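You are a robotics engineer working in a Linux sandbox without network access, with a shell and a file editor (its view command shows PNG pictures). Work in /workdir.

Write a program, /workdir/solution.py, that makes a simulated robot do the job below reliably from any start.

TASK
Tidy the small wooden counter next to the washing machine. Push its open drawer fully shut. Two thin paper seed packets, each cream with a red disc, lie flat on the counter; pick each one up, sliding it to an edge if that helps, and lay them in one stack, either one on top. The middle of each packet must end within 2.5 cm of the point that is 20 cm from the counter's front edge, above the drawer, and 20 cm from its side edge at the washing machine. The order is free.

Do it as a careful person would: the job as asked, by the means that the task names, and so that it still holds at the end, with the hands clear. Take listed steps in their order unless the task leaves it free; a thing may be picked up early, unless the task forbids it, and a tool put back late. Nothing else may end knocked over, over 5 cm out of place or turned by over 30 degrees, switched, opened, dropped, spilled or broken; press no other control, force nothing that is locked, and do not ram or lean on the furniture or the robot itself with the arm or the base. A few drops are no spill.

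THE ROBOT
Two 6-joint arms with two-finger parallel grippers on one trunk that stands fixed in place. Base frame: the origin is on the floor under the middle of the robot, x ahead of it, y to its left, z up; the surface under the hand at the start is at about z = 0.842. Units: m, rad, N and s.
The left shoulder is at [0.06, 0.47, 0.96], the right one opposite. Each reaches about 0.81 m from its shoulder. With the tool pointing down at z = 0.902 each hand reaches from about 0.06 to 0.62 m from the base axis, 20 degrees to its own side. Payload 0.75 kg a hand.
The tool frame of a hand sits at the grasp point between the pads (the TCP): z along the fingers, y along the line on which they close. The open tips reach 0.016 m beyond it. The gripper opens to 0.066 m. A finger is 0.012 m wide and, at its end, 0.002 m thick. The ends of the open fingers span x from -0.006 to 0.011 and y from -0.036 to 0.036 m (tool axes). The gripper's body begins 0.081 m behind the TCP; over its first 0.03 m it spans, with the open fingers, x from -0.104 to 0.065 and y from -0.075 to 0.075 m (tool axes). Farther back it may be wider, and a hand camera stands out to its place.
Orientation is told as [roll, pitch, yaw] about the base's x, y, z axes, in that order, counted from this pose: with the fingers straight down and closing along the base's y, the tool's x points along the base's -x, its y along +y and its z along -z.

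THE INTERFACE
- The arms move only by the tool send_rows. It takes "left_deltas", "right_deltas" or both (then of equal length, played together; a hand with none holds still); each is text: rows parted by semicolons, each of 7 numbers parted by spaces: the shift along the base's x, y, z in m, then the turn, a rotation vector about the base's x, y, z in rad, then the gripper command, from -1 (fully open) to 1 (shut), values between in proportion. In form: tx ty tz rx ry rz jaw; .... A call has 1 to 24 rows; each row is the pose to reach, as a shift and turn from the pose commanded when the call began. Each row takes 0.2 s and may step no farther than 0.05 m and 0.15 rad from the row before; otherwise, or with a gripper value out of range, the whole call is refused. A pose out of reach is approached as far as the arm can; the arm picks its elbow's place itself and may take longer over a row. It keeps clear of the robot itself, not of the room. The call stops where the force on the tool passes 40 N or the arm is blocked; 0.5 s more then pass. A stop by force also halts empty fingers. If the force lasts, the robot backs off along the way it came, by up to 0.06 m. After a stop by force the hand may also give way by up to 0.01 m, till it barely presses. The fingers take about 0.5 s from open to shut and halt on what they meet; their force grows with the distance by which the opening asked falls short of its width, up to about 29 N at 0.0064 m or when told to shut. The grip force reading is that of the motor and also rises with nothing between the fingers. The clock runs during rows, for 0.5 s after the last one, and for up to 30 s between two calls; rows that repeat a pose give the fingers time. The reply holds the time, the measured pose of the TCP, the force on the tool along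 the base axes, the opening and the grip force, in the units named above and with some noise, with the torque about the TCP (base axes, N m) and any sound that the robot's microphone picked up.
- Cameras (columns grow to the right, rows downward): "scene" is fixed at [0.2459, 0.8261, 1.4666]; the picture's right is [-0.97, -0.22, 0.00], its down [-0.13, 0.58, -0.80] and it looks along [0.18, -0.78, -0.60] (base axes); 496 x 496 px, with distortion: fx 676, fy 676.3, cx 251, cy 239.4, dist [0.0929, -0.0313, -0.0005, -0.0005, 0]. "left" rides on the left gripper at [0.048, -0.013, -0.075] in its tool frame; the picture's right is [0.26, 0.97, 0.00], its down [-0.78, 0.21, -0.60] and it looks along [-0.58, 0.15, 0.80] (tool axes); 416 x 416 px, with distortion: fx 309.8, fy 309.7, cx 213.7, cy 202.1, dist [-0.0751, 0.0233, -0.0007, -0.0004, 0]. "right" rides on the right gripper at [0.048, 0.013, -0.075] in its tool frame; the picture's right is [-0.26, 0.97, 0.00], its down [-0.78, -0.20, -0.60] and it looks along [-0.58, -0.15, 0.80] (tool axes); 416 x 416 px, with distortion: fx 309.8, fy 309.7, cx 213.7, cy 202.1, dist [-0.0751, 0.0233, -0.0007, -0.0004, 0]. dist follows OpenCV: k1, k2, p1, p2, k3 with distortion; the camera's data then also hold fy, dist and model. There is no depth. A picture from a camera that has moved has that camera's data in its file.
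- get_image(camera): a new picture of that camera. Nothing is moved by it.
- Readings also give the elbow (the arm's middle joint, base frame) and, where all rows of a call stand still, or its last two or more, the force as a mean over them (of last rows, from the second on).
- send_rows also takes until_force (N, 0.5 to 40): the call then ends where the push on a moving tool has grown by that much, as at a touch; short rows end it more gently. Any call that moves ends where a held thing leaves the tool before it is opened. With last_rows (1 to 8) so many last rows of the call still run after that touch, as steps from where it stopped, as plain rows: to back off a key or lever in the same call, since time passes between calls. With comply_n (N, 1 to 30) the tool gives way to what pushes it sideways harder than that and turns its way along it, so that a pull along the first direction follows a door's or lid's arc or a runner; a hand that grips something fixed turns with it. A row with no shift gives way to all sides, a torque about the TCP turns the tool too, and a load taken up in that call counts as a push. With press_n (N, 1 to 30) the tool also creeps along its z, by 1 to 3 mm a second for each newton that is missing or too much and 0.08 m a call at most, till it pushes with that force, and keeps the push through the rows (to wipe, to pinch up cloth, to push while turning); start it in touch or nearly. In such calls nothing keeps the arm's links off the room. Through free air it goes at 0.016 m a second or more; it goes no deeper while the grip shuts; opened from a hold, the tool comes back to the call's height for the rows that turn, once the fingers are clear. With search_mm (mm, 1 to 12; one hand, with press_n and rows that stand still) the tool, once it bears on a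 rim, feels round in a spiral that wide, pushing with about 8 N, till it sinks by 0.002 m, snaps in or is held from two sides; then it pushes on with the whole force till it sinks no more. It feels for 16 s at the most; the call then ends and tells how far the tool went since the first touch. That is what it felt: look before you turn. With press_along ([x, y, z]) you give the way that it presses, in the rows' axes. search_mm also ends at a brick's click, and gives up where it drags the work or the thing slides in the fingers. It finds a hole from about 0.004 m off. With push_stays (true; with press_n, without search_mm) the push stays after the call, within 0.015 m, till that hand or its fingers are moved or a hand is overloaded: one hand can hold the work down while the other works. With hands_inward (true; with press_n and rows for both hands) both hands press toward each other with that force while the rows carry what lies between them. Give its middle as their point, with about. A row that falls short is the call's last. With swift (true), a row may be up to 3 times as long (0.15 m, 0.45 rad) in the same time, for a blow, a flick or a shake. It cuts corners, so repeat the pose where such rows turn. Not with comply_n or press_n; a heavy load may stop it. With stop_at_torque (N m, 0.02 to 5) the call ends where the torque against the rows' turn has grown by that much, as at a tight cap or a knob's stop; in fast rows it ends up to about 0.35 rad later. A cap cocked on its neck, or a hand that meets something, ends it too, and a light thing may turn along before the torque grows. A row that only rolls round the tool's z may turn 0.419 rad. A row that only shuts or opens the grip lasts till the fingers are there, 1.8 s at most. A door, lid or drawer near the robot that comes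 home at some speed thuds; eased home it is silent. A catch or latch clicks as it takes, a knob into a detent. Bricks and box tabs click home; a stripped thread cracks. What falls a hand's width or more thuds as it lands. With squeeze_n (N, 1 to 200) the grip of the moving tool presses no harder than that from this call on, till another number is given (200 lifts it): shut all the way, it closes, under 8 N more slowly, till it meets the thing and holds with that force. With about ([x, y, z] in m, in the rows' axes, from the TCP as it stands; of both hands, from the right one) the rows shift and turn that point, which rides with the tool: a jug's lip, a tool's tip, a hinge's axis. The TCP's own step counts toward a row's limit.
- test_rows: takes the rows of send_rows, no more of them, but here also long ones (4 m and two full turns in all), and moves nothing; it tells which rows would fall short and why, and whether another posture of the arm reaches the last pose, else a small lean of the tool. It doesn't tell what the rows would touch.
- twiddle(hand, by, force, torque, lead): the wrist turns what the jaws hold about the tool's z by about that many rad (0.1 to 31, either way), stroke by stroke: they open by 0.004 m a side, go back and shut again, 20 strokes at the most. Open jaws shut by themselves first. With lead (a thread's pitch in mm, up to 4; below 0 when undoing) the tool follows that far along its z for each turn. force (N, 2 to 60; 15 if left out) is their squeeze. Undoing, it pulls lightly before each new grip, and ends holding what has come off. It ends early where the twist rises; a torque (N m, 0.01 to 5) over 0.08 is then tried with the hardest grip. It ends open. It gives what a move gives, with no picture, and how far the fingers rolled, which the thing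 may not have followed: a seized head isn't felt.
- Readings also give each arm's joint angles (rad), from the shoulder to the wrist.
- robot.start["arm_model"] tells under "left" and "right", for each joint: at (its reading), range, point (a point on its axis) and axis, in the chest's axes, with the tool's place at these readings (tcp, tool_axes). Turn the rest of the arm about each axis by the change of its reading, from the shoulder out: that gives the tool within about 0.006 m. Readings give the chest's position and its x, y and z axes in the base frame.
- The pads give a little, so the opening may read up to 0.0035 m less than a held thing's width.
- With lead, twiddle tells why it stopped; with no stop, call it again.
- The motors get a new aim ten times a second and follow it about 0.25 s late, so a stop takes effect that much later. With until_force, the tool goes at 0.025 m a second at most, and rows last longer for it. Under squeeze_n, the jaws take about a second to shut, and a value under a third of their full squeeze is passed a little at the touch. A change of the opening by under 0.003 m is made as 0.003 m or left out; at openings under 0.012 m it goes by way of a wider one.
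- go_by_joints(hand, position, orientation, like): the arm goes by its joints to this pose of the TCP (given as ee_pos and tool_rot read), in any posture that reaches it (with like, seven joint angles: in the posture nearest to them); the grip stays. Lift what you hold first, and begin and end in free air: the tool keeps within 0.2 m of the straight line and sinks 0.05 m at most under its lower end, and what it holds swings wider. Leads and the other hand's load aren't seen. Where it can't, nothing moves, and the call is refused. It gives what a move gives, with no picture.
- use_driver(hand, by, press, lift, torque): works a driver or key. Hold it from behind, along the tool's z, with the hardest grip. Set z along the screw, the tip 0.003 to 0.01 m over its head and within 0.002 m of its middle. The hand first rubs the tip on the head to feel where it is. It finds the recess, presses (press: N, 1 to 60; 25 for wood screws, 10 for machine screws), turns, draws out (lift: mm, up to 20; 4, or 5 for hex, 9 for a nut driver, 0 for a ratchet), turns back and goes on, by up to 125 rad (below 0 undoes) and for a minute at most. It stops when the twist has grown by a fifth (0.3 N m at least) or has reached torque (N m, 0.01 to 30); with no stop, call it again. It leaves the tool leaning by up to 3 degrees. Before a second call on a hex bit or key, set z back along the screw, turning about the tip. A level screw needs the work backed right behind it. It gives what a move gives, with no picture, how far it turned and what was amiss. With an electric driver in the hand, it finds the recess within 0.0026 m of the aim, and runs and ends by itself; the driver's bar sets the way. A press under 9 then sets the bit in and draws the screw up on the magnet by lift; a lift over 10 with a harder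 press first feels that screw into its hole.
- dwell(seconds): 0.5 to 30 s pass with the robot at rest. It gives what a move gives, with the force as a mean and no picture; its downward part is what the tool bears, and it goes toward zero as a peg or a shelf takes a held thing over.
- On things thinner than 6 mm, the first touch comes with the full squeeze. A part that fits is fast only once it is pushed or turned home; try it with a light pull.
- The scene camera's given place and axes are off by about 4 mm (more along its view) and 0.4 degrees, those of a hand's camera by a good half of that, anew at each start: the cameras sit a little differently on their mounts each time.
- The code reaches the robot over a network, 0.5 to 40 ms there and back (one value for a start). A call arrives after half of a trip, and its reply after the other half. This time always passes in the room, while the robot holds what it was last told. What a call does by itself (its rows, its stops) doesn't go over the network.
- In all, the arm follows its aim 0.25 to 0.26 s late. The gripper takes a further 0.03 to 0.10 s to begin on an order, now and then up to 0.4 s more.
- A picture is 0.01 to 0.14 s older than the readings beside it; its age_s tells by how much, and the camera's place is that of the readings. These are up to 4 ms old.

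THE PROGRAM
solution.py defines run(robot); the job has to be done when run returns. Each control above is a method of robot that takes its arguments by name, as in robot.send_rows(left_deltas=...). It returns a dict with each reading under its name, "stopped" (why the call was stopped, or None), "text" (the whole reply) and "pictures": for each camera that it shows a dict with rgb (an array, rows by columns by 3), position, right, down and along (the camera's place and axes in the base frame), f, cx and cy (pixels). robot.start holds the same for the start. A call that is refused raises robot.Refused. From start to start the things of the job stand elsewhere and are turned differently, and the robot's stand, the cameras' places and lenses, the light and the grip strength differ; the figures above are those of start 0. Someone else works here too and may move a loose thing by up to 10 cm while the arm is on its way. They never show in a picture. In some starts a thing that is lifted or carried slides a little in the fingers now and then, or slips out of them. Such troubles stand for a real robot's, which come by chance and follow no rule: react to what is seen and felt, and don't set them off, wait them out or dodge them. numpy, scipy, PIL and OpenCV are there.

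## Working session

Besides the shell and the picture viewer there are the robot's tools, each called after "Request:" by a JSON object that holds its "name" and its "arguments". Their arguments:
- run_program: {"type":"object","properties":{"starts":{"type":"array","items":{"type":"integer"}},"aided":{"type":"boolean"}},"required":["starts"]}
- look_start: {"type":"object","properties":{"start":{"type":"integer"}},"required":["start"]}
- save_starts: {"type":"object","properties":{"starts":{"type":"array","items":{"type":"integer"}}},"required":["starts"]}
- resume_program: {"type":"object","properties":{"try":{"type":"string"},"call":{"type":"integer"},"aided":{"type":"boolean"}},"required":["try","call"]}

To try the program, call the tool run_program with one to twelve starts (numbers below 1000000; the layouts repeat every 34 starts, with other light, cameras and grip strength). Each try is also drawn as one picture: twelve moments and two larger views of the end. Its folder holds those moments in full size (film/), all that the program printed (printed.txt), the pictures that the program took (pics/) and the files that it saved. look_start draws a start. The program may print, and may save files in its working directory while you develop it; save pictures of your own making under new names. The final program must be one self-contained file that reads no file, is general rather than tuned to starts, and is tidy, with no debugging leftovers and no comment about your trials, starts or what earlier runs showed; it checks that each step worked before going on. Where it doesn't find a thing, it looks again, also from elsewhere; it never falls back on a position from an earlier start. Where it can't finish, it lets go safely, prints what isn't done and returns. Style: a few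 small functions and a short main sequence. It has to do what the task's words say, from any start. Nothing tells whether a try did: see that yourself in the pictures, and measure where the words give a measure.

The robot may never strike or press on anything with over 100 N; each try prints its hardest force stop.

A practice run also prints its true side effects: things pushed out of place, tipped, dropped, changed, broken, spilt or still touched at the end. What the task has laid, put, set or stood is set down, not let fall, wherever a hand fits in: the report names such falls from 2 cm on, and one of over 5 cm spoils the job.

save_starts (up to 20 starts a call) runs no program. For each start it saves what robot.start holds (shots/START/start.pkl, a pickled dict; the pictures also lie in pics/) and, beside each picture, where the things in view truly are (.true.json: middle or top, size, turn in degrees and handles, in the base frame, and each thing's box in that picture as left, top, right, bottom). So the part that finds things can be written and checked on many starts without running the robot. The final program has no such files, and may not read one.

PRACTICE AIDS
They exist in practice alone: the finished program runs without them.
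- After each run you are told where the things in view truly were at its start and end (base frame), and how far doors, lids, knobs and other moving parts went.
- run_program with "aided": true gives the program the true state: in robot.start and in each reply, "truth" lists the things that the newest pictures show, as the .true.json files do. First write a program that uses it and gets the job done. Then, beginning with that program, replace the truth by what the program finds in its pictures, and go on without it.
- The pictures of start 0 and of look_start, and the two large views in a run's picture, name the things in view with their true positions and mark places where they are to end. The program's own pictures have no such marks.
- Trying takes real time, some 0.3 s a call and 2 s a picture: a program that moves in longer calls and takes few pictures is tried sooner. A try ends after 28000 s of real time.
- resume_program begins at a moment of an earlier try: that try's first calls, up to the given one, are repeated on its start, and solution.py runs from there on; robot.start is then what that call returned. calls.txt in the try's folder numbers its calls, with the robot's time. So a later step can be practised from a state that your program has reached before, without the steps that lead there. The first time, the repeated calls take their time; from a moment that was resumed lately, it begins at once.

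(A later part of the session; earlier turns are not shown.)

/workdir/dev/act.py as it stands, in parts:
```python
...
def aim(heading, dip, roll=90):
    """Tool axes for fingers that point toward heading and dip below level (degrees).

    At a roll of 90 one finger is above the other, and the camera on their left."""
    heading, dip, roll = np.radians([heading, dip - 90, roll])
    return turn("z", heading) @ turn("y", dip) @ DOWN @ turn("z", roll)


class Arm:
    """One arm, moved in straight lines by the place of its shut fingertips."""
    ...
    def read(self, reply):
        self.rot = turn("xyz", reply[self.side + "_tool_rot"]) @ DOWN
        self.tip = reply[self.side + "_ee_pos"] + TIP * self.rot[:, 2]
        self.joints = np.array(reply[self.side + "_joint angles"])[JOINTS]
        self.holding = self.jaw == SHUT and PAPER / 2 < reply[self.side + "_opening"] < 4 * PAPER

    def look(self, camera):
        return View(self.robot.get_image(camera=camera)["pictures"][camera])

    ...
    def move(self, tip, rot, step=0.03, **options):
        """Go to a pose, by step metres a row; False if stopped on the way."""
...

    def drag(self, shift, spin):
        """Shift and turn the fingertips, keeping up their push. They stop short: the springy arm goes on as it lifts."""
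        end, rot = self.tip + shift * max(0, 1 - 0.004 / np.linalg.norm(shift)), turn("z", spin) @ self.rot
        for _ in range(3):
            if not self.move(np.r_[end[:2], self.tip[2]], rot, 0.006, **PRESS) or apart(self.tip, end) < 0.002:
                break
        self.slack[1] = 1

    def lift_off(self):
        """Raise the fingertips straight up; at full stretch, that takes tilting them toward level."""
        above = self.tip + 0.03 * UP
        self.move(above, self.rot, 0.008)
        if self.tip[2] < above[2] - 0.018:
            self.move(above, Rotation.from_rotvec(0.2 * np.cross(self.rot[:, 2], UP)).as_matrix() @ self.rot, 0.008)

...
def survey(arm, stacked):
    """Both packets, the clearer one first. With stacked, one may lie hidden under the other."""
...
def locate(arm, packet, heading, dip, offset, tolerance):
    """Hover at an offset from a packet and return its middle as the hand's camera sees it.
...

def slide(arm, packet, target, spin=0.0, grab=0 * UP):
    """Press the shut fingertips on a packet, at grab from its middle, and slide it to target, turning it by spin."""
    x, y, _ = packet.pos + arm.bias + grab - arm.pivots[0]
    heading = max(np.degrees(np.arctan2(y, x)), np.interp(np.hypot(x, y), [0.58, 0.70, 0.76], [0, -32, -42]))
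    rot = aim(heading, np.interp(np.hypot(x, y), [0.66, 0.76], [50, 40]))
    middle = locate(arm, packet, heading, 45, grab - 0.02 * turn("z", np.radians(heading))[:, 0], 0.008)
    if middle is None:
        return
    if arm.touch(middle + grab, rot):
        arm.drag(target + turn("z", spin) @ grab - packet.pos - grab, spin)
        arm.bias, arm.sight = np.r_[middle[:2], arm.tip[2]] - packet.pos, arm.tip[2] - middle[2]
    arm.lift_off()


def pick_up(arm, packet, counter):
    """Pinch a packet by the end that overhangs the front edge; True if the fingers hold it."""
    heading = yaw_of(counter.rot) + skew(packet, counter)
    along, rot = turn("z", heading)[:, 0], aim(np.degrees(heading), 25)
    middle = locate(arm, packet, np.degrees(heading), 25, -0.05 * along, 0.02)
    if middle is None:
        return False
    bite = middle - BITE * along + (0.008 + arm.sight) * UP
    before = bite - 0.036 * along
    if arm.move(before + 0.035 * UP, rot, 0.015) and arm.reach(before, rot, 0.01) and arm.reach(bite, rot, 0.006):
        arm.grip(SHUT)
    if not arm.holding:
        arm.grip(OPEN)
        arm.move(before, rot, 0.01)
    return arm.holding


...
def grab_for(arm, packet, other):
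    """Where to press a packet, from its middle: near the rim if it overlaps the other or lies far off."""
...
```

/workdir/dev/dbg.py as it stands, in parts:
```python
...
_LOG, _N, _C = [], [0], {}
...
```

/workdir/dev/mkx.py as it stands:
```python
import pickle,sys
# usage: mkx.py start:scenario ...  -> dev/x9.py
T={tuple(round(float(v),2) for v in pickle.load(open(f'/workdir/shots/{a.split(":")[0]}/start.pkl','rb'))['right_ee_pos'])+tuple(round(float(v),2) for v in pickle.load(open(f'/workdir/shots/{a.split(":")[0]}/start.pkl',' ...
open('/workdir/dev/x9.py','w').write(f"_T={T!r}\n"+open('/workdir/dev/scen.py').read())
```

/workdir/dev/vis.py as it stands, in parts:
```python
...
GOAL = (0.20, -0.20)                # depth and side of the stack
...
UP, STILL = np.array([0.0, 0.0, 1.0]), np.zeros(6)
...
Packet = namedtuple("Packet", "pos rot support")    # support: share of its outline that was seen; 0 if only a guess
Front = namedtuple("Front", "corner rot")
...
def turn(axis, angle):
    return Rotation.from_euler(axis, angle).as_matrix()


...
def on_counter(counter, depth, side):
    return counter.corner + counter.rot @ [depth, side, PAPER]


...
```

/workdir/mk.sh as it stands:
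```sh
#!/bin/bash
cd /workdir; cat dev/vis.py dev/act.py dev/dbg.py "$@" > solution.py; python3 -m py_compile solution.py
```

View /workdir/runs/020_start30/film.png

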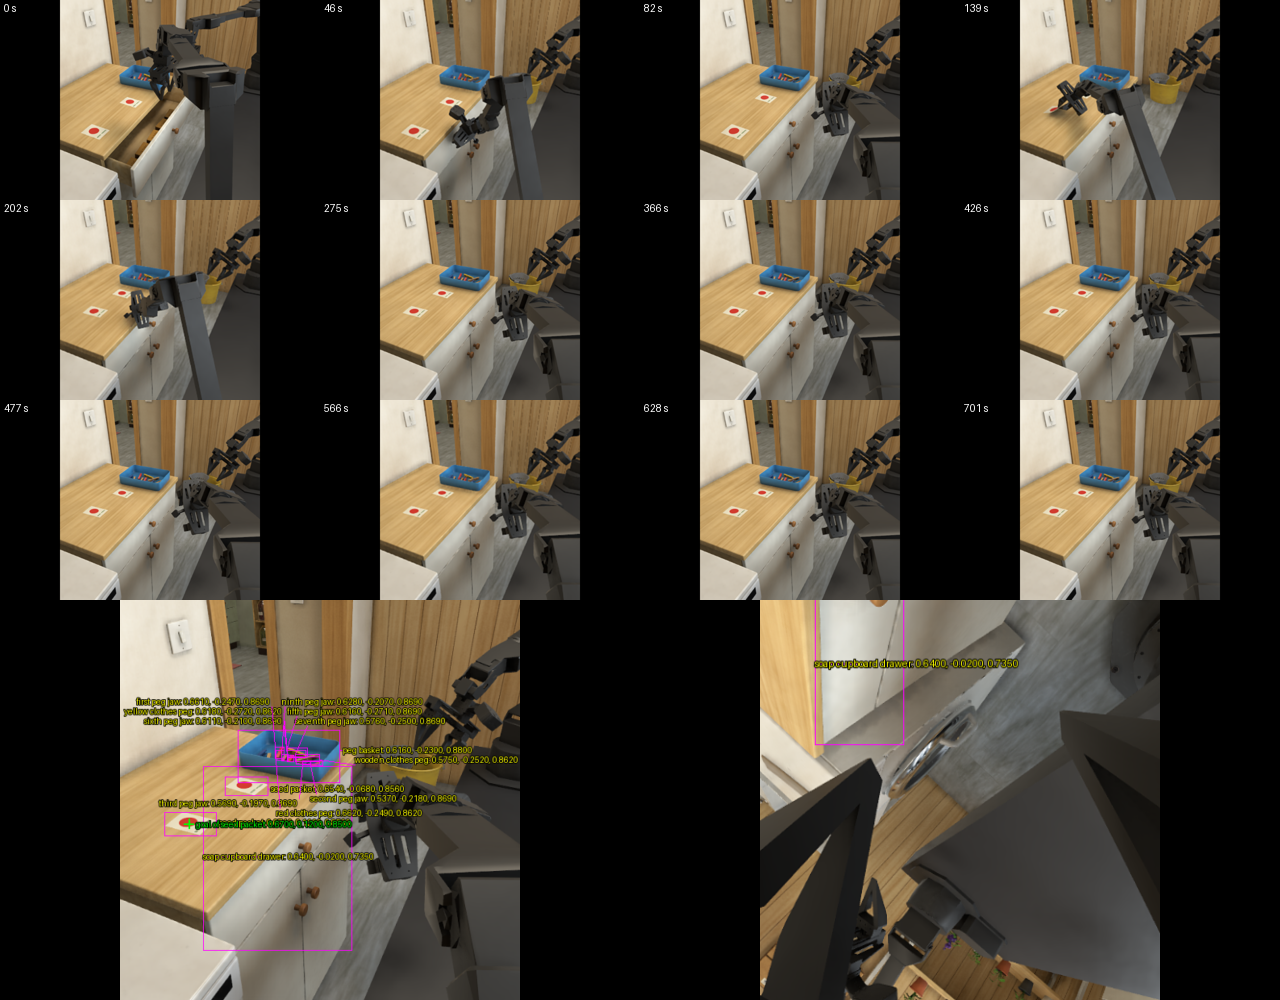

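```bash
cd /workdir && awk '$1>=74 && $1<=147' runs/020_start30/log.txt | grep -v "^ *found" | cut -c1-200 | sed -E 's/ +/ /g; s/ l [^ ]*>([a-z_]+:[0-9]+) / \1 /'
```

```text
 74 image scene [0.671, 0.122, 0.856] z=[0.855, 0.855, 0.855, 0.855] open=1.0 [0.65, -0.061, 0.856] z=[0.855, 0.855, 0.855, 0.855] open=1.0
 75 151.1 locate:449 n=15 tip=[ 0.6027 -0.026 0.9367] h=-41 d=46 F=[-21 18 -4] o=0.066 g=0 q=[ 0.47 -0.02 0.89] 
 76 152.2 locate:451 n= 2 tip=[ 0.6056 -0.023 0.9013] h=-42 d=46 F=[ 28 -26 0] o=0.066 g=0 q=[ 0.59 -0. 0.77] 
 77 153.2 locate:451 n= 2 tip=[ 0.6061 -0.0234 0.9098] h=-41 d=45 F=[ 7 -5 -8] o=0.066 g=0 q=[ 0.61 -0.03 0.76] 
 78 image left [0.671, 0.122, 0.856] z=[0.855, 0.855, 0.855, 0.855] open=1.0 [0.65, -0.061, 0.856] z=[0.855, 0.855, 0.855, 0.855] open=1.0
 79 154.6 touch:369 n= 4 tip=[ 0.6198 -0.0408 0.9034] h=-41 d=39 F=[-20 21 1] o=0.0 g=17 q=[ 0.57 -0.04 0.62] 
 80 156.9 touch:369 n= 9 tip=[ 0.6156 -0.0403 0.8621] h=-42 d=41 F=[ 3 -2 5] o=0.0 g=17 q=[ 0.62 -0.03 0.56] 
 81 159.9 touch:370 n=12 tip=[ 0.6163 -0.042 0.8565] h=-42 d=40 F=[-3 5 9] o=0.0 g=18 q=[ 0.63 -0.03 0.54] 
 82 163.8 drag:376 n=17 tip=[0.5681 0.0078 0.8562] h=-41 d=40 F=[ 17 -15 5] o=0.0 g=18 q=[ 1.26 -0.09 0.22] 
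 83 166.9 drag:376 n=13 tip=[0.522 0.0591 0.8554] h=-41 d=39 F=[ 8 -16 1] o=0.0 g=17 q=[ 1.66 -0.75 0.01] 
 84 168.6 drag:376 n= 4 tip=[0.5216 0.0628 0.859 ] h=-39 d=38 F=[ 11 -10 1] o=0.0 g=17 q=[ 1.68 -1.8 0.05] 
 85 169.9 drag:376 n= 2 tip=[0.5196 0.065 0.8585] h=-39 d=39 F=[ 8 -10 5] o=0.0 g=17 q=[ 1.68 -1.62 0.04] 
 86 172.1 lift_off:383 n= 8 tip=[0.5084 0.0747 0.8555] h=-39 d=43 F=[ 4 -3 -6] o=0.0 g=17 q=[ 1.7 -0.41 0.09] 
 87 174.8 lift_off:385 n= 8 tip=[0.5295 0.0646 0.8888] h=-39 d=34 F=[12 -7 -9] o=0.0 g=17 q=[ 1.69 -2.33 0.06] 
 88 176.9 park:397 n= 3 tip=[0.5114 0.0793 0.9348] h=-38 d=35 F=[ 3 0 -7] o=0.0 g=17 q=[ 1.75 -0.72 0.08] 
 89 179.6 park:399 n=11 tip=[0.2439 0.1852 0.9881] h=-50 d=51 F=[ 7 -10 -1] o=0.066 g=0 q=[ 2.37 -0.26 0.56] 
 90 image scene [0.671, 0.122, 0.856] z=[0.855, 0.855, 0.855, 0.855] open=1.0 [0.651, -0.062, 0.856] z=[0.855, 0.855, 0.855, 0.855] open=1.0
 91 183.2 locate:449 n=14 tip=[ 0.6015 -0.0317 0.9414] h=-42 d=46 F=[-16 13 -1] o=0.066 g=0 q=[ 0.34 -0.02 0.96] 
 92 184.1 locate:451 n= 2 tip=[ 0.6016 -0.0275 0.9018] h=-42 d=46 F=[ 27 -25 -2] o=0.066 g=0 q=[ 0.58 -0.02 0.78] 
 93 185.2 locate:451 n= 2 tip=[ 0.6085 -0.0299 0.9365] h=-41 d=43 F=[-9 8 -6] o=0.066 g=0 q=[ 0.5 -0.02 0.81] 
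 94 186.1 locate:451 n= 2 tip=[ 0.6012 -0.0282 0.9048] h=-42 d=46 F=[ 26 -24 -1] o=0.066 g=0 q=[ 0.59 -0.02 0.78] 
 95 187.2 locate:451 n= 2 tip=[ 0.6076 -0.0304 0.936 ] h=-42 d=44 F=[-8 6 -4] o=0.066 g=0 q=[ 0.5 -0.01 0.82] 
 96 image left [0.671, 0.122, 0.856] z=[0.855, 0.855, 0.855, 0.855] open=1.0 [0.651, -0.062, 0.856] z=[0.855, 0.855, 0.855, 0.855] open=1.0
 97 189.1 touch:369 n= 6 tip=[ 0.6154 -0.0401 0.875 ] h=-41 d=41 F=[ 3 -2 6] o=0.0 g=17 q=[ 0.59 -0.04 0.62] 
 98 190.4 touch:369 n= 4 tip=[ 0.6178 -0.0409 0.8644] h=-42 d=40 F=[ 2 -4 6] o=0.0 g=17 q=[ 0.61 -0.03 0.56] 
 99 193.3 touch:370 n=12 tip=[ 0.6189 -0.0424 0.8572] h=-42 d=39 F=[-8 6 9] o=0.0 g=17 q=[ 0.62 -0.02 0.53] 
100 196.7 drag:376 n=14 tip=[0.5732 0.0098 0.8583] h=-41 d=39 F=[ 16 -16 7] o=0.0 g=17 q=[ 1.26 -0.08 0.2 ] 
101 199.8 drag:376 n=13 tip=[0.5246 0.0608 0.8551] h=-41 d=39 F=[ 7 -16 3] o=0.0 g=17 q=[ 1.66 -0.72 0. ] 
102 201.7 drag:376 n= 4 tip=[0.5249 0.0632 0.8592] h=-38 d=38 F=[14 -9 3] o=0.0 g=17 q=[ 1.67 -1.86 0.06] 
103 202.7 drag:376 n= 2 tip=[0.5234 0.0643 0.8602] h=-39 d=38 F=[ 15 -12 3] o=0.0 g=16 q=[ 1.68 -2. 0.04] 
104 203.6 lift_off:383 n= 6 tip=[0.5198 0.0681 0.8602] h=-40 d=38 F=[11 -9 0] o=0.0 g=17 q=[ 1.7 -1.98 0.03] 
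105 204.6 lift_off:385 n= 6 tip=[0.5195 0.0686 0.86 ] h=-40 d=39 F=[ 4 -1 4] o=0.0 g=17 q=[ 1.7 -1.95 0.03] 
106 205.5 park:397 n= 6 tip=[0.5194 0.0684 0.8599] h=-40 d=39 F=[ 9 -8 -4] o=0.0 g=18 q=[ 1.7 -1.93 0.02] 
107 209.0 park:399 n=13 tip=[0.2395 0.1933 0.9562] h=-50 d=54 F=[ 7 -10 -2] o=0.0659 g=0 q=[ 2.43 -0.25 0.52] 
108 image scene [0.671, 0.122, 0.856] z=[0.855, 0.855, 0.855, 0.855] open=1.0 [0.651, -0.063, 0.856] z=[0.855, 0.855, 0.855, 0.855] open=1.0
109 212.8 locate:449 n=14 tip=[ 0.6003 -0.0329 0.9267] h=-42 d=47 F=[ 10 -10 0] o=0.0659 g=0 q=[ 0.34 -0.03 0.96] 
110 214.0 locate:451 n= 2 tip=[ 0.6036 -0.0291 0.9214] h=-42 d=45 F=[ 26 -26 -1] o=0.0659 g=0 q=[ 0.54 -0.02 0.81] 
111 image left [0.671, 0.122, 0.856] z=[0.855, 0.855, 0.855, 0.855] open=1.0 [0.651, -0.063, 0.856] z=[0.855, 0.855, 0.855, 0.855] open=1.0
112 215.6 touch:369 n= 5 tip=[ 0.6198 -0.0416 0.9001] h=-41 d=39 F=[-19 18 1] o=0.0 g=17 q=[ 0.57 -0.04 0.61] 
113 217.9 touch:369 n= 9 tip=[ 0.6169 -0.0416 0.8631] h=-42 d=40 F=[0 0 5] o=0.0 g=18 q=[ 0.6 -0.03 0.57] 
114 220.8 touch:370 n=12 tip=[ 0.6177 -0.0425 0.8566] h=-42 d=40 F=[-2 2 9] o=0.0 g=17 q=[ 0.61 -0.03 0.55] 
115 224.4 drag:376 n=15 tip=[0.5707 0.0091 0.8572] h=-41 d=39 F=[ 16 -16 7] o=0.0 g=18 q=[ 1.26 -0.1 0.21] 
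116 227.5 drag:376 n=13 tip=[0.521 0.0598 0.8546] h=-42 d=39 F=[ 9 -18 4] o=0.0 g=17 q=[ 1.66 -0.46 0. ] 
117 229.4 drag:376 n= 4 tip=[0.523 0.0636 0.8575] h=-40 d=39 F=[ 8 -12 1] o=0.0 g=17 q=[ 1.67 -1.32 0.03] 
118 230.3 drag:376 n= 2 tip=[0.5216 0.0651 0.858 ] h=-40 d=39 F=[ 11 -12 2] o=0.0 g=17 q=[ 1.68 -1.49 0.03] 
119 232.2 lift_off:383 n= 7 tip=[0.5096 0.0754 0.8553] h=-39 d=42 F=[ 5 -6 -6] o=0.0 g=17 q=[ 1.7 -0.56 0.08] 
120 234.6 lift_off:385 n= 7 tip=[0.5305 0.0634 0.8886] h=-39 d=34 F=[14 -6 -8] o=0.0 g=17 q=[ 1.68 -2.36 0.07] 
121 236.6 park:397 n= 3 tip=[0.5141 0.0801 0.9362] h=-38 d=34 F=[ 5 0 -6] o=0.0 g=17 q=[ 1.75 -0.84 0.07] 
122 239.3 park:399 n=11 tip=[0.2436 0.1812 0.9874] h=-50 d=50 F=[ 7 -10 1] o=0.0656 g=0 q=[ 2.37 -0.27 0.56] 
123 image scene [0.671, 0.122, 0.856] z=[0.855, 0.855, 0.855, 0.855] open=1.0 [0.651, -0.063, 0.856] z=[0.855, 0.855, 0.855, 0.855] open=1.0
124 243.0 locate:449 n=14 tip=[ 0.602 -0.0316 0.9404] h=-42 d=46 F=[-15 15 -2] o=0.0656 g=0 q=[ 0.34 -0.02 0.96] 
125 243.9 locate:451 n= 2 tip=[ 0.6038 -0.0278 0.9032] h=-41 d=47 F=[ 27 -26 -2] o=0.0656 g=0 q=[ 0.54 -0.02 0.81] 
126 245.0 locate:451 n= 2 tip=[ 0.6029 -0.0285 0.9179] h=-42 d=45 F=[ 25 -22 -1] o=0.0656 g=0 q=[ 0.59 -0.02 0.77] 
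127 image left [0.671, 0.122, 0.856] z=[0.855, 0.855, 0.855, 0.855] open=1.0 [0.651, -0.063, 0.856] z=[0.855, 0.855, 0.855, 0.855] open=1.0
128 246.4 touch:369 n= 4 tip=[ 0.6197 -0.0423 0.9003] h=-41 d=39 F=[-21 21 1] o=0.0 g=17 q=[ 0.55 -0.04 0.64] 
129 248.7 touch:369 n= 9 tip=[ 0.6157 -0.0422 0.857 ] h=-42 d=41 F=[-20 20 3] o=0.0 g=17 q=[ 0.6 -0.02 0.57] 
130 249.7 touch:369 n= 2 tip=[ 0.619 -0.0448 0.8668] h=-42 d=40 F=[-2 0 3] o=0.0 g=18 q=[ 0.57 -0.02 0.58] 
131 252.6 touch:370 n=12 tip=[ 0.6204 -0.0463 0.8591] h=-42 d=39 F=[-10 10 7] o=0.0 g=17 q=[ 0.59 -0.02 0.53] 
132 256.0 drag:376 n=14 tip=[0.5745 0.0068 0.8593] h=-41 d=38 F=[ 17 -15 6] o=0.0 g=17 q=[ 1.25 -0.08 0.2 ] 
133 259.1 drag:376 n=13 tip=[0.5248 0.0575 0.8546] h=-42 d=38 F=[ 9 -18 4] o=0.0 g=17 q=[ 1.65 -0.51 -0.02] 
134 260.4 drag:376 n= 2 tip=[0.5204 0.0602 0.8557] h=-39 d=37 F=[ 9 -6 6] o=0.0 g=17 q=[ 1.69 0.74 -0.08] 
135 261.5 drag:376 n= 2 tip=[0.5198 0.0598 0.857 ] h=-40 d=38 F=[ 2 -6 8] o=0.0 g=17 q=[ 1.68 0.89 -0.03] 
136 262.6 lift_off:383 n= 5 tip=[0.5158 0.0677 0.8573] h=-40 d=39 F=[ 9 -10 -3] o=0.0 g=18 q=[ 1.71 1. -0.02] 
137 263.6 lift_off:385 n= 7 tip=[0.5157 0.0679 0.8573] h=-40 d=39 F=[-7 2 4] o=0.0 g=17 q=[ 1.71 1.06 -0.02] 
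138 264.6 park:397 n= 5 tip=[0.5158 0.0682 0.8573] h=-40 d=39 F=[ 5 -9 -7] o=0.0 g=17 q=[ 1.71 1.11 -0.02] 
139 265.9 park:399 n=12 tip=[0.4587 0.1035 0.8709] h=-42 d=42 F=[11 -9 -8] o=0.0656 g=0 q=[ 1.96 1.11 -0.01] 
140 image scene [0.671, 0.122, 0.856] z=[0.855, 0.855, 0.855, 0.855] open=1.0 [0.651, -0.063, 0.856] z=[0.855, 0.855, 0.855, 0.855] open=1.0
141 267.0 locate:449 n=10 tip=[0.457 0.1031 0.8711] h=-42 d=42 F=[-7 4 3] o=0.0656 g=0 q=[ 1.96 1.11 -0. ] 
142 268.0 locate:451 n=10 tip=[0.4666 0.0993 0.8767] h=-42 d=41 F=[-9 7 6] o=0.0656 g=0 q=[ 1.93 1.1 -0. ] 
143 271.0 locate:451 n=10 tip=[0.4853 0.0791 0.8731] h=-44 d=44 F=[ 8 -7 -1] o=0.0656 g=0 q=[1.77 0.21 0.13] stopped in row 5 (left hand): the force on the tool passed its limit
144 image left [0.671, 0.122, 0.856] z=[0.855, 0.855, 0.855, 0.855] open=1.0 [0.651, -0.063, 0.856] z=[0.855, 0.855, 0.855, 0.855] open=1.0
145 272.8 park:397 n= 6 tip=[0.4808 0.0904 0.9442] h=-44 d=44 F=[ 1 -1 -9] o=0.0656 g=0 q=[1.74 0.09 0.3 ] 
146 275.1 park:399 n= 9 tip=[0.2396 0.1891 0.9816] h=-51 d=51 F=[ 7 -10 0] o=0.0656 g=0 q=[ 2.4 -0.25 0.56] 
147 image scene [0.671, 0.122, 0.856] z=[0.855, 0.855, 0.855, 0.855] open=1.0 [0.651, -0.063, 0.856] z=[0.855, 0.855, 0.855, 0.855] open=1.0
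```

```bash
cd /workdir && python3 - <<'E'
import re,glob,numpy as np,collections
for f in sorted(glob.glob('runs/01[6-9]_*/log.txt')+glob.glob('runs/020_*/log.txt')):
    rows=[]
    for l in open(f):
        m=re.match(r'\s*(\d+)\s+([\d.]+) l (\S*)\s+n=\s*(\d+) tip=\[([^]]*)\] h=(-?\d+) d=(-?\d+).*q=\[([^]]*)\]',l)
        if m:
            q=list(map(float,m.group(8).split())); 
            if len(q)==3: rows.append((abs(q[2]),q,m.group(3)[-14:],np.round(list(map(float,m.group(5).split())),3).tolist(),m.group(6),m.group(7),m.group(1)))
    if rows:
        print(f.split('/')[1],min(rows)[1:], 'min elbow',min(r[1][0] for r in rows))
E
```

```text
016_start10 ([1.66, -0.97, 0.47], ':450>slide:397', [0.439, 0.034, 0.861], '-24', '46', '63') min elbow 1.04
016_start11 ([1.82, -0.95, 0.48], ':450>slide:391', [0.532, 0.226, 0.86], '-1', '50', '26') min elbow 1.13
016_start12 ([1.86, -1.01, 0.46], ':450>slide:391', [0.528, 0.235, 0.855], '-0', '49', '25') min elbow 1.1
016_start2 ([1.95, -1.05, 0.38], ':450>slide:391', [0.533, 0.281, 0.857], '0', '49', '25') min elbow 1.26
016_start5 ([1.71, -0.92, 0.37], ':450>slide:397', [0.494, 0.095, 0.856], '-22', '47', '56') min elbow 1.14
016_start6 ([1.58, -0.93, 0.35], ':450>slide:397', [0.491, 0.039, 0.86], '-28', '44', '62') min elbow 0.97
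016_start8 ([1.72, -0.97, 0.35], ':450>slide:397', [0.492, 0.09, 0.858], '-24', '46', '63') min elbow 1.12
016_start9 ([1.83, -0.97, 0.46], ':450>slide:391', [0.538, 0.235, 0.856], '-1', '49', '26') min elbow 1.12
017_start13 ([1.83, -0.99, 0.5], ':450>slide:391', [0.524, 0.218, 0.855], '-0', '49', '25') min elbow 1.08
017_start14 ([1.84, -0.97, 0.5], ':450>slide:391', [0.525, 0.223, 0.858], '0', '50', '27') min elbow 1.09
017_start15 ([1.63, -0.95, 0.31], ':450>slide:397', [0.498, 0.056, 0.857], '-28', '44', '57') min elbow 0.86
017_start16 ([1.42, -0.52, 0.47], '380>locate:371', [0.594, 0.136, 0.914], '-18', '45', '87') min elbow 1.06
017_start18 ([1.68, -0.91, 0.4], ':450>slide:397', [0.493, 0.088, 0.859], '-21', '47', '56') min elbow 1.12
017_start19 ([1.86, -1.0, 0.49], ':450>slide:391', [0.518, 0.219, 0.856], '-1', '49', '25') min elbow 1.08
017_start20 ([1.86, -1.01, 0.45], ':450>slide:391', [0.534, 0.243, 0.855], '-0', '49', '27') min elbow 1.1
017_start21 ([1.97, -1.06, 0.36], ':450>slide:391', [0.533, 0.288, 0.856], '-1', '49', '26') min elbow 1.3
017_start22 ([1.7, -0.9, 0.36], ':450>slide:397', [0.496, 0.092, 0.858], '-23', '47', '62') min elbow 0.96
017_start23 ([1.86, -1.01, 0.47], ':450>slide:391', [0.527, 0.233, 0.855], '0', '49', '26') min elbow 1.1
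017_start24 ([1.95, -1.06, 0.38], ':450>slide:391', [0.533, 0.28, 0.857], '-0', '49', '26') min elbow 1.27
017_start25 ([1.79, -0.88, 0.38], ':450>slide:391', [0.576, 0.285, 0.855], '-0', '49', '26') min elbow 1.14
018_start26 ([1.86, -0.99, 0.45], ':556>slide:489', [0.535, 0.244, 0.854], '-0', '50', '28') min elbow 1.12
018_start27 ([1.95, -1.03, 0.38], ':556>slide:489', [0.531, 0.278, 0.857], '-0', '50', '28') min elbow 1.26
018_start28 ([1.84, -0.98, 0.47], ':556>slide:489', [0.535, 0.237, 0.858], '0', '49', '27') min elbow 1.08
018_start29 ([1.82, -0.95, 0.48], ':556>slide:489', [0.536, 0.229, 0.858], '-0', '50', '27') min elbow 1.1
018_start30 ([1.61, -0.94, 0.31], ':556>slide:494', [0.498, 0.052, 0.856], '-29', '44', '56') min elbow 0.97
018_start31 ([1.85, -0.99, 0.46], ':556>slide:489', [0.532, 0.238, 0.855], '-0', '50', '33') min elbow 1.1
019_start2 ([2.04, 0.74, 0.11], ':556>slide:494', [0.5, 0.226, 0.857], '-34', '49', '76') min elbow 0.27
019_start24 ([2.0, -0.91, 0.2], ':556>slide:494', [0.504, 0.224, 0.856], '-19', '49', '110') min elbow 0.91
019_start3 ([2.33, -0.08, 0.47], 's:386>park:378', [0.162, 0.118, 0.962], '-72', '53', '73') min elbow 0.68
019_start30 ([2.34, -0.07, 0.47], 's:386>park:378', [0.158, 0.12, 0.963], '-73', '52', '47') min elbow 0.3
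019_start5 ([1.7, -0.9, 0.37], ':556>slide:494', [0.494, 0.094, 0.856], '-22', '47', '86') min elbow 1.13
019_start9 ([1.63, -0.7, 0.34], ':556>slide:494', [0.575, 0.181, 0.854], '-15', '48', '101') min elbow 1.1
020_start11 ([1.38, -0.27, 0.32], 'e:509>drag:376', [0.486, -0.021, 0.856], '-44', '46', '98') min elbow 0.91
020_start14 ([1.84, -0.99, 0.49], ':508>touch:370', [0.526, 0.222, 0.858], '-0', '49', '34') min elbow 1.09
020_start30 ([1.62, 1.08, -0.0], ':508>touch:369', [0.54, 0.059, 0.883], '-41', '35', '393') min elbow 0.22
020_start7 ([2.03, 0.96, 0.14], 'e:509>drag:376', [0.494, 0.212, 0.858], '-38', '48', '33') min elbow 0.62
```

```bash
cd /workdir && cat > dev/q5.py <<'E'
import numpy as np
S=np.array([0.06,0.47,0.96]);a,b=0.306,0.299
def q(tip,h,d):
    h,d=np.radians([h,d]);z=np.array([np.cos(h)*np.cos(d),np.sin(h)*np.cos(d),-np.sin(d)])
    w=np.array(tip)-0.216*z-S;D=np.linalg.norm(w)
    if D>a+b: return (np.nan,D)
    el=np.arcsin(w[2]/D)-np.arccos((D*D+b*b-a*a)/(2*D*b));az=np.arctan2(w[1],w[0])
    f=np.array([np.cos(az)*np.cos(el),np.sin(az)*np.cos(el),np.sin(el)])
    return np.arccos(f@z),D
if __name__=="__main__":
    print(q([0.522,0.059,0.855],-41,39),q([0.498,0.052,0.856],-29,44),q([0.5,0.226,0.857],-34,49),q([0.6185,-0.0267,0.8554],-32,47))
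    print('in plane: r, q5 for dips 35..70')
    for r in np.arange(0.44,0.80,0.02):
        print(f'{r:.2f}',*[f"{q(S+[r,0,0.856-S[2]],0,d)[0]:5.2f}" for d in range(35,75,5)])
E
python3 dev/q5.py
```

```text
(np.float64(0.01627854073361832), np.float64(0.45156902894870726)) (np.float64(0.3013842161194889), np.float64(0.4591413573790529)) (np.float64(0.11919994950572275), np.float64(0.36710357689301837)) (nan, np.float64(0.605054171762726))
in plane: r, q5 for dips 35..70
0.44  0.46  0.29  0.14  0.02  0.16  0.31  0.44  0.58
0.46  0.42  0.26  0.11  0.04  0.19  0.33  0.47  0.61
0.48  0.39  0.23  0.08  0.07  0.22  0.36  0.50  0.64
0.50  0.35  0.20  0.04  0.11  0.25  0.40  0.54  0.68
0.52  0.31  0.16  0.01  0.14  0.29  0.43  0.57  0.72
0.54  0.28  0.12  0.03  0.18  0.32  0.47  0.61  0.76
0.56  0.24  0.08  0.07  0.22  0.36  0.51  0.66  0.81
0.58  0.19  0.04  0.11  0.26  0.41  0.56  0.71  0.86
0.60  0.15  0.00  0.15  0.30  0.45  0.61  0.76  0.92
0.62  0.10  0.05  0.20  0.35  0.50  0.66  0.82  0.99
0.64  0.05  0.10  0.25  0.40  0.56  0.72  0.89  1.07
0.66  0.00  0.15  0.30  0.46  0.63  0.80  0.98  1.20
0.68  0.05  0.21  0.37  0.53  0.70  0.89  1.11   nan
0.70  0.12  0.27  0.44  0.61  0.80  1.03   nan   nan
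0.72  0.19  0.35  0.52  0.71  0.96   nan   nan   nan
0.74  0.27  0.44  0.64  0.93   nan   nan   nan   nan
0.76  0.37  0.58   nan   nan   nan   nan   nan   nan
0.78  0.57   nan   nan   nan   nan   nan   nan   nan
```

```bash
cd /workdir && python3 - <<'E'
s=open('dev/act.py').read()
old=s[s.index('    def drag(self'):s.index('        for _ in range(3):\n            if not self.move(np.r_[end')]
new='''    def drag(self, shift, rot):
        """Shift the fingertips, keeping up their push. They stop short, as the springy arm goes on when it lifts."""
        end = self.tip + shift * max(0, 1 - 0.004 / np.linalg.norm(shift))
'''
s=s.replace(old,new)
old=s[s.index('def slide(arm'):s.index('\n\ndef pick_up')]
new='''def stance(arm, spot):
    """Heading and dip for pressing on a spot. Far off, they lengthen the reach; close by, they keep the wrist bent."""
    x, y, _ = spot + arm.bias - arm.pivots[0]
    heading = max(np.degrees(np.arctan2(y, x)), np.interp(np.hypot(x, y), [0.58, 0.70, 0.76], [0, -32, -42]))
    return heading, np.interp(np.hypot(x, y), [0.46, 0.66, 0.76], [58, 50, 40])


def slide(arm, packet, target, spin=0.0, grab=0 * UP):
    """Press the shut fingertips on a packet, at grab from its middle, and slide it to target, turning it by spin."""
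    start, end = packet.pos + grab, target + turn("z", spin) @ grab
    (heading, dip), (_, end_dip) = stance(arm, start), stance(arm, end)
    middle = locate(arm, packet, heading, 45, grab - 0.02 * turn("z", np.radians(heading))[:, 0], 0.008)
    if middle is None:
        return
    if arm.touch(middle + grab, aim(heading, dip)):
        arm.drag(end - start, turn("z", spin) @ aim(heading, end_dip) @ aim(heading, dip).T @ arm.rot)
        arm.bias, arm.sight = np.r_[middle[:2], arm.tip[2]] - packet.pos, arm.tip[2] - middle[2]
    arm.lift_off()
'''
s=s.replace(old,new)
open('dev/act.py','w').write(s)
E
cat > dev/x10.py <<'E'
def _run(robot):
    arm = Arm(robot, "left"); arm.bias = np.array([0.007, 0.003, 0.002]); arm.sight = 0.006
    counter = Front(np.array([0.4643, 0.319, 0.855]), np.eye(3)); _C["counter"] = counter
    t = Arm.touch
    def touch(self, spot, rot):
        ok = t(self, spot, rot); self.look("left"); self.look("scene"); return ok
    Arm.touch = touch
    p = min(survey(arm, False), key=lambda p: p.pos[1]); o = Packet(on_counter(counter, *GOAL), np.eye(3), 1)
    g = grab_for(arm, p, o)
    slide(arm, p, p.pos + [-0.015, 0.015, 0], 0, g)
    p = min(survey(arm, False), key=lambda p: p.pos[1])
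    slide(arm, p, p.pos + [-0.04, 0.04, 0], 0, 0.6 * g)
    survey(arm, False)
E
./mk.sh dev/x10.py
```

```text
(no output)
```

Request:
{"name": "resume_program", "arguments": {"try": "020_start30", "call": 74, "aided": true}}

```text
start 30: the program ran to its end; ended at 196 s after 34 calls; force stops 1, the hardest at 40 N; side effects: none; picture: runs/021_start30/film.png
truly, at the start (base frame, m): soap cupboard drawer middle [0.52, -0.02, 0.735], slid to 0.12 (shut 0.0, open 0.336); seed packet middle [0.58, 0.23, 0.856], its own corners [[0.625, 0.199, 0.855], [0.625, 0.259, 0.855], [0.536, 0.261, 0.855], [0.535, 0.201, 0.855]], 100% lying open; folding top top [0.7, -0.02, 0.855], turned -90.0 degrees; seed packet middle [0.57, -0.01, 0.856], its own corners [[0.613, -0.042, 0.855], [0.617, 0.017, 0.855], [0.527, 0.023, 0.855], [0.523, -0.037, 0.855]], 100% lying open; second peg jaw middle [0.537, -0.218, 0.869], turned to -0.0 degrees (shut 0.0, open 9.0); third peg jaw middle [0.569, -0.197, 0.869], turned to -0.0 degrees (shut 0.0, open 9.0); blue clothes peg middle [0.569, -0.199, 0.862], turned 79.0 degrees; laundry soap bar middle [0.42, -0.155, 0.724], turned -86.0 degrees; laundry soap bar middle [0.421, -0.059, 0.724], turned -94.0 degrees; seventh peg jaw middle [0.576, -0.25, 0.869], turned to -0.0 degrees (shut 0.0, open 9.0); wooden clothes peg middle [0.575, -0.252, 0.862], turned 57.0 degrees; sixth peg jaw middle [0.611, -0.21, 0.869], turned to -0.0 degrees (shut 0.0, open 9.0); red clothes peg middle [0.611, -0.212, 0.862], turned 104.0 degrees; laundry soap bar middle [0.421, 0.133, 0.724], turned -87.0 degrees; peg basket middle [0.616, -0.23, 0.88], turned -87.0 degrees; ninth peg jaw middle [0.628, -0.207, 0.869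], turned to -0.0 degrees (shut 0.0, open 9.0)
truly, at the end (base frame, m): soap cupboard drawer middle [0.64, -0.02, 0.735], slid to -0.0 (shut 0.0, open 0.336); seed packet middle [0.671, 0.122, 0.856], its own corners [[0.717, 0.095, 0.855], [0.714, 0.154, 0.855], [0.625, 0.15, 0.855], [0.627, 0.09, 0.855]], 100% lying open; folding top top [0.7, -0.02, 0.855], turned -90.0 degrees; seed packet middle [0.599, -0.011, 0.856], its own corners [[0.641, -0.044, 0.855], [0.646, 0.015, 0.855], [0.556, 0.023, 0.855], [0.551, -0.037, 0.855]], 100% lying open; second peg jaw middle [0.537, -0.218, 0.869], turned to -0.0 degrees (shut 0.0, open 9.0); third peg jaw middle [0.569, -0.197, 0.869], turned to -0.0 degrees (shut 0.0, open 9.0); seventh peg jaw middle [0.576, -0.25, 0.869], turned to -0.0 degrees (shut 0.0, open 9.0); wooden clothes peg middle [0.575, -0.252, 0.862], turned 57.0 degrees; sixth peg jaw middle [0.611, -0.21, 0.869], turned to -0.0 degrees (shut 0.0, open 9.0); peg basket middle [0.616, -0.23, 0.88], turned -87.0 degrees; fifth peg jaw middle [0.616, -0.271, 0.869], turned to -0.0 degrees (shut 0.0, open 9.0); yellow clothes peg middle [0.618, -0.272, 0.862], turned 164.0 degrees; ninth peg jaw middle [0.628, -0.207, 0.869], turned to -0.0 degrees (shut 0.0, open 9.0); first peg jaw middle [0.661, -0.247, 0.869], turned to -0.0 degrees (shut 0.0, open 9.0); red clothes peg middle [0.662, -0.249, 0.862], turned 109.0 degrees
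truly, parts that move: soap cupboard drawer slides from 0 (shut) to 336 (open) mm: 120 at the start, -0 to 120 on the way, -0 at the end; second peg jaw turns from 0 (shut) to 9 (open) degrees: -0 at the start, -0 to -0 on the way, -0 at the end; third peg jaw turns from 0 (shut) to 9 (open) degrees: -0 at the start, -0 to -0 on the way, -0 at the end; seventh peg jaw turns from 0 (shut) to 9 (open) degrees: -0 at the start, -0 to -0 on the way, -0 at the end; sixth peg jaw turns from 0 (shut) to 9 (open) degrees: -0 at the start, -0 to -0 on the way, -0 at the end; ninth peg jaw turns from 0 (shut) to 9 (open) degrees: -0 at the start, -0 to -0 on the way, -0 at the end; washing machine start button slides from 0 (shut) to 2 (open) mm: -0 at the start, -0 to -0 on the way, -0 at the end; fifth peg jaw turns from 0 (shut) to 9 (open) degrees: -0 at the start, -0 to -0 on the way, -0 at the end
```

```bash
cd /workdir && grep -v "^ *found" runs/021_start30/log.txt | cut -c1-200 | sed -E 's/ +/ /g; s/ l [^ ]*>([a-z_]+:[0-9]+) / \1 /'; ls runs/021_start30/pics | grep png
```

```text
 1 148.4 park:399 n= 2 tip=[0.2356 0.1924 0.9659] h=-50 d=52 F=[2 2 7] o=0.066 g=0 q=[ 2.43 -0.27 0.53] 
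 2 image scene [0.671, 0.122, 0.856] z=[0.855, 0.855, 0.855, 0.855] open=1.0 [0.65, -0.061, 0.856] z=[0.855, 0.855, 0.855, 0.855] open=1.0
survey @2 [199, -197, 3, 1.0] [179, -382, -2, 0.99]
 3 152.2 locate:449 n=15 tip=[ 0.6013 -0.0318 0.9395] h=-42 d=45 F=[-20 17 -4] o=0.066 g=0 q=[ 0.43 -0.02 0.9 ] 
 4 153.1 locate:451 n= 2 tip=[ 0.6025 -0.0268 0.9013] h=-41 d=47 F=[ 28 -25 -1] o=0.066 g=0 q=[ 0.56 -0.02 0.79] 
 5 154.0 locate:451 n= 2 tip=[ 0.6043 -0.0276 0.9178] h=-41 d=45 F=[ 14 -12 -5] o=0.066 g=0 q=[ 0.57 -0.03 0.78] 
 6 image left [0.671, 0.122, 0.856] z=[0.855, 0.855, 0.855, 0.855] open=1.0 [0.65, -0.061, 0.856] z=[0.855, 0.855, 0.855, 0.855] open=1.0
bias [6, 3, -4] now [7, 3, 2]
 7 155.8 touch:369 n= 5 tip=[ 0.6208 -0.0415 0.9052] h=-41 d=39 F=[-13 13 2] o=0.0 g=17 q=[ 0.55 -0.03 0.64] 
 8 158.1 touch:369 n= 9 tip=[ 0.6157 -0.0389 0.8597] h=-42 d=40 F=[ 4 -2 5] o=0.0 g=17 q=[ 0.65 -0.03 0.54] 
 9 161.1 touch:370 n=12 tip=[ 0.6163 -0.0398 0.8564] h=-42 d=40 F=[-9 9 9] o=0.0 g=18 q=[ 0.65 -0.02 0.52] 
 10 image left [0.671, 0.122, 0.856] z=[0.855, 0.855, 0.855, 0.855] open=1.0 [0.651, -0.062, 0.856] z=[0.855, 0.855, 0.855, 0.855] open=1.0
 11 image scene [0.671, 0.122, 0.856] z=[0.855, 0.855, 0.855, 0.855] open=1.0 [0.651, -0.062, 0.856] z=[0.855, 0.855, 0.855, 0.855] open=1.0
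 12 162.9 drag:376 n= 6 tip=[ 0.6072 -0.0304 0.8562] h=-42 d=41 F=[ 18 -18 7] o=0.0 g=17 q=[ 0.78 -0.02 0.48] 
 13 163.8 drag:376 n= 2 tip=[ 0.6053 -0.0286 0.8563] h=-42 d=42 F=[ 16 -16 7] o=0.0 g=18 q=[ 0.8 -0.02 0.49] 
 14 165.4 lift_off:383 n= 5 tip=[ 0.6018 -0.025 0.8632] h=-42 d=44 F=[ 2 -1 -8] o=0.0 g=18 q=[ 0.77 -0.02 0.57] 
 15 166.7 lift_off:385 n= 4 tip=[ 0.6061 -0.0274 0.8853] h=-41 d=36 F=[ 23 -20 -5] o=0.0 g=17 q=[ 0.91 -0.05 0.38] 
note slide to [164, -367] spin 0 grab [-32, 19, 0] bias [6, 3, 0] sight 4
 16 168.0 park:397 n= 4 tip=[ 0.5961 -0.0191 0.9467] h=-41 d=36 F=[ 19 -17 -4] o=0.0 g=17 q=[ 0.96 -0.05 0.45] 
 17 171.2 park:399 n=13 tip=[0.2397 0.186 0.9968] h=-50 d=50 F=[ 7 -11 0] o=0.066 g=0 q=[ 2.36 -0.26 0.59] 
 18 image scene [0.671, 0.122, 0.856] z=[0.855, 0.855, 0.855, 0.855] open=1.0 [0.636, -0.05, 0.856] z=[0.855, 0.855, 0.855, 0.855] open=1.0
survey @18 [199, -197, 3, 1.0] [166, -370, -3, 0.99]
 19 174.7 locate:449 n=14 tip=[ 0.6008 -0.0296 0.9363] h=-41 d=46 F=[-20 18 -3] o=0.066 g=0 q=[ 0.43 -0.03 0.91] 
 20 175.9 locate:451 n= 2 tip=[ 0.6018 -0.0216 0.9029] h=-40 d=46 F=[ 28 -25 -1] o=0.066 g=0 q=[ 0.64 -0.04 0.76] 
 21 176.8 locate:451 n= 2 tip=[ 0.6024 -0.0233 0.917 ] h=-41 d=45 F=[ 27 -25 -1] o=0.066 g=0 q=[ 0.65 -0.04 0.74] 
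 22 image left [0.671, 0.122, 0.856] z=[0.855, 0.855, 0.855, 0.855] open=1.0 [0.636, -0.05, 0.856] z=[0.855, 0.855, 0.855, 0.855] open=1.0
bias [6, 3, -4] now [6, 3, 0]
 23 178.7 touch:369 n= 6 tip=[ 0.6166 -0.0373 0.8993] h=-41 d=40 F=[-22 20 2] o=0.0 g=17 q=[ 0.62 -0.04 0.61] 
 24 180.4 touch:369 n= 6 tip=[ 0.6162 -0.0343 0.86 ] h=-41 d=41 F=[-9 6 4] o=0.0 g=18 q=[ 0.67 -0.04 0.54] 
 25 183.3 touch:370 n=12 tip=[ 0.6181 -0.0356 0.8564] h=-41 d=40 F=[-2 0 9] o=0.0 g=17 q=[ 0.68 -0.03 0.51] 
 26 image left [0.671, 0.122, 0.856] z=[0.855, 0.855, 0.855, 0.855] open=1.0 [0.638, -0.051, 0.855] z=[0.855, 0.855, 0.855, 0.855] open=1.0
 27 image scene [0.671, 0.122, 0.856] z=[0.855, 0.855, 0.855, 0.855] open=1.0 [0.638, -0.051, 0.855] z=[0.855, 0.855, 0.855, 0.855] open=1.0
 28 186.8 drag:376 n=13 tip=[ 0.5846 -0.001 0.8561] h=-41 d=44 F=[ 5 -6 8] o=0.0 g=17 q=[ 1.04 -0.05 0.43] 
 29 187.7 drag:376 n= 2 tip=[0.582 0.0009 0.856 ] h=-41 d=45 F=[ 15 -14 8] o=0.0 g=17 q=[ 1.04 -0.02 0.45] 
 30 189.3 lift_off:383 n= 5 tip=[0.5786 0.0052 0.8649] h=-41 d=48 F=[ 1 0 -8] o=0.0 g=17 q=[ 1.02 -0.02 0.54] 
 31 191.3 lift_off:385 n= 6 tip=[ 0.5808 -0. 0.8847] h=-41 d=41 F=[ 18 -15 -4] o=0.0 g=17 q=[ 1.13 -0.04 0.36] 
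note slide to [126, -330] spin 0 grab [-19, 11, 0] bias [6, 3, 0] sight 4
 32 192.6 park:397 n= 4 tip=[0.5715 0.0076 0.9452] h=-41 d=40 F=[ 15 -13 -4] o=0.0 g=17 q=[ 1.14 -0.04 0.46] 
 33 195.9 park:399 n=13 tip=[0.2406 0.1894 0.9946] h=-49 d=50 F=[ 6 -11 0] o=0.066 g=0 q=[ 2.37 -0.26 0.6 ] 
 34 image scene [0.671, 0.122, 0.856] z=[0.855, 0.855, 0.855, 0.855] open=1.0 [0.599, -0.011, 0.856] z=[0.855, 0.855, 0.855, 0.855] open=1.0
survey @34 [199, -197, 3, 1.0] [128, -331, -4, 1.0]
097_scene.png
099_scene.png
103_left.png
108_left.png
109_scene.png
117_scene.png
121_left.png
126_left.png
127_scene.png
135_scene.png
```

```bash
cd /workdir && python3 - <<'E'
from PIL import Image
a=[Image.open(f'runs/021_start30/pics/{n}.png') for n in ('108_left','109_scene','126_left')]
a[1]=a[1].crop((90,160,250,320)).resize((416,416),Image.LANCZOS)
o=Image.new('RGB',(416*3,416))
for i,x in enumerate(a): o.paste(x,(416*i,0))
o.save('dev/tmp.png')
E
```

```text
(no output)
```

View /workdir/dev/tmp.png

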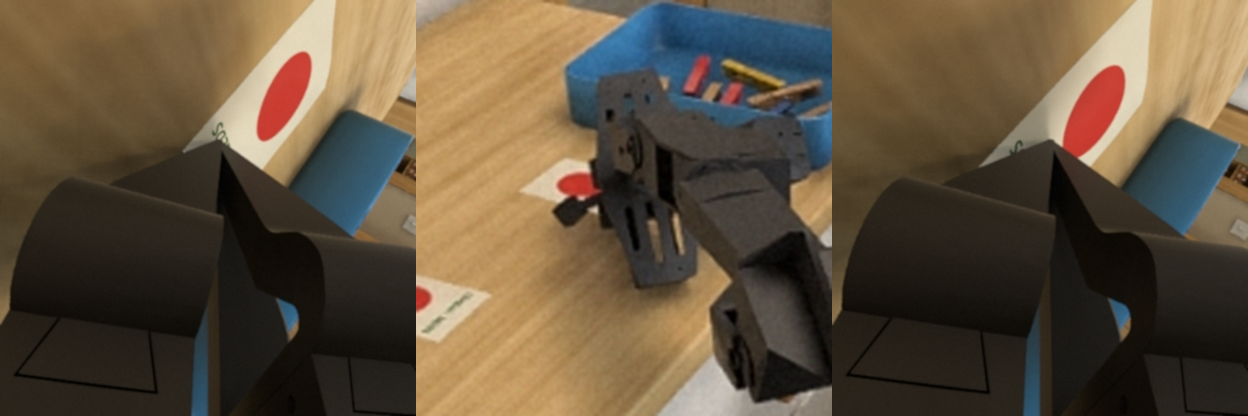

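```bash
cd /workdir && python3 - <<'E'
import re,glob,numpy as np
out=[]
for f in sorted(glob.glob('runs/018_*/log.txt')+glob.glob('runs/019_*/log.txt')+glob.glob('runs/020_start[71]*/log.txt')):
    prev=None;r=[]
    for l in open(f):
        m=re.match(r'\s*(\d+)\s+([\d.]+) l (\S*)\s+n=\s*(\d+) tip=\[([^]]*)\]',l)
        if m:
            t=np.array(list(map(float,m.group(5).split())))
            if m.group(3).endswith(('slide:498','lift_off:383','lift_off:385')): r.append((('T' if m.group(3).endswith('385') else '')+str(np.round((t-prev)*1000).astype(int).tolist())).replace(', ',' '))
            prev=t
    print(f.split('/')[1],*r)
E
python3 dev/mkx.py 30:far 4:slip2 13:slip3 17:off2 21:gone 27:rot2 && ./mk.sh dev/x9.py && head -1 dev/x9.py
```

```text
018_start26 [-7 -2 20] [-7 1 16]
018_start27 [-7 -2 23] [-6 2 19]
018_start28 [-7 -3 22] [-6 -1 19]
018_start29 [-6 -4 23] [-5 2 19]
018_start30 [-5 -4 20] [-7 1 13]
018_start31 [-9 5 15] [-6 1 18]
019_start2 [-4 -4 15] [-3 -6 20] [-4 -1 24] [-10 -1 14] [-3 2 19] [-7 1 21] [-3 8 15] [-8 -2 18]
019_start24 [-7 -2 21] [-5 2 17] [-2 8 3] [-3 9 11] [-8 6 8] [-6 -1 21]
019_start3 [-7 -2 22] [-5 5 16] [-8 -3 19]
019_start30 [0 8 0] [-2 -2 20]
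019_start5 [-7 -2 20] [-6 0 19] [-6 2 15] [-8 -1 16] [-7 -1 18]
019_start9 [-7 -2 21] [-5 5 14] [-5 2 18] [-7 0 16] [-7 -2 20]
020_start11 [-2 4 16] [-9 -1 5] T[9 1 24] [-9 -4 16] [-5 -1 23] [-7 5 12] T[9 -3 17] [-6 -2 21]
020_start14 [-3 -8 17] [2 9 15] [-7 -2 19] [-7 -1 8] T[8 2 20] [-7 -3 18] [-7 -1 23] [-9 -4 19]
020_start7 [-9 -1 15] [-4 5 15] [-3 6 16] [-2 2 12] T[5 0 25] [-3 3 9] T[6 -3 28] [-6 -5 16] [-5 -2 15] [-6 -1 22]
_T={(0.33, -0.13, 1.01, 0.33, 0.13, 1.05): 'far', (0.28, -0.08, 1.06, 0.29, 0.2, 1.12): 'slip2', (0.27, -0.1, 1.07, 0.3, 0.18, 1.11): 'slip3', (0.33, -0.13, 1.01, 0.26, 0.13, 1.1): 'off2', (0.29, -0.05, 1.05, 0.33, 0.26, 1.08): 'gone', (0.34, -0.1, 1.01, 0.34, 0.24, 1.09): 'rot2'}
```

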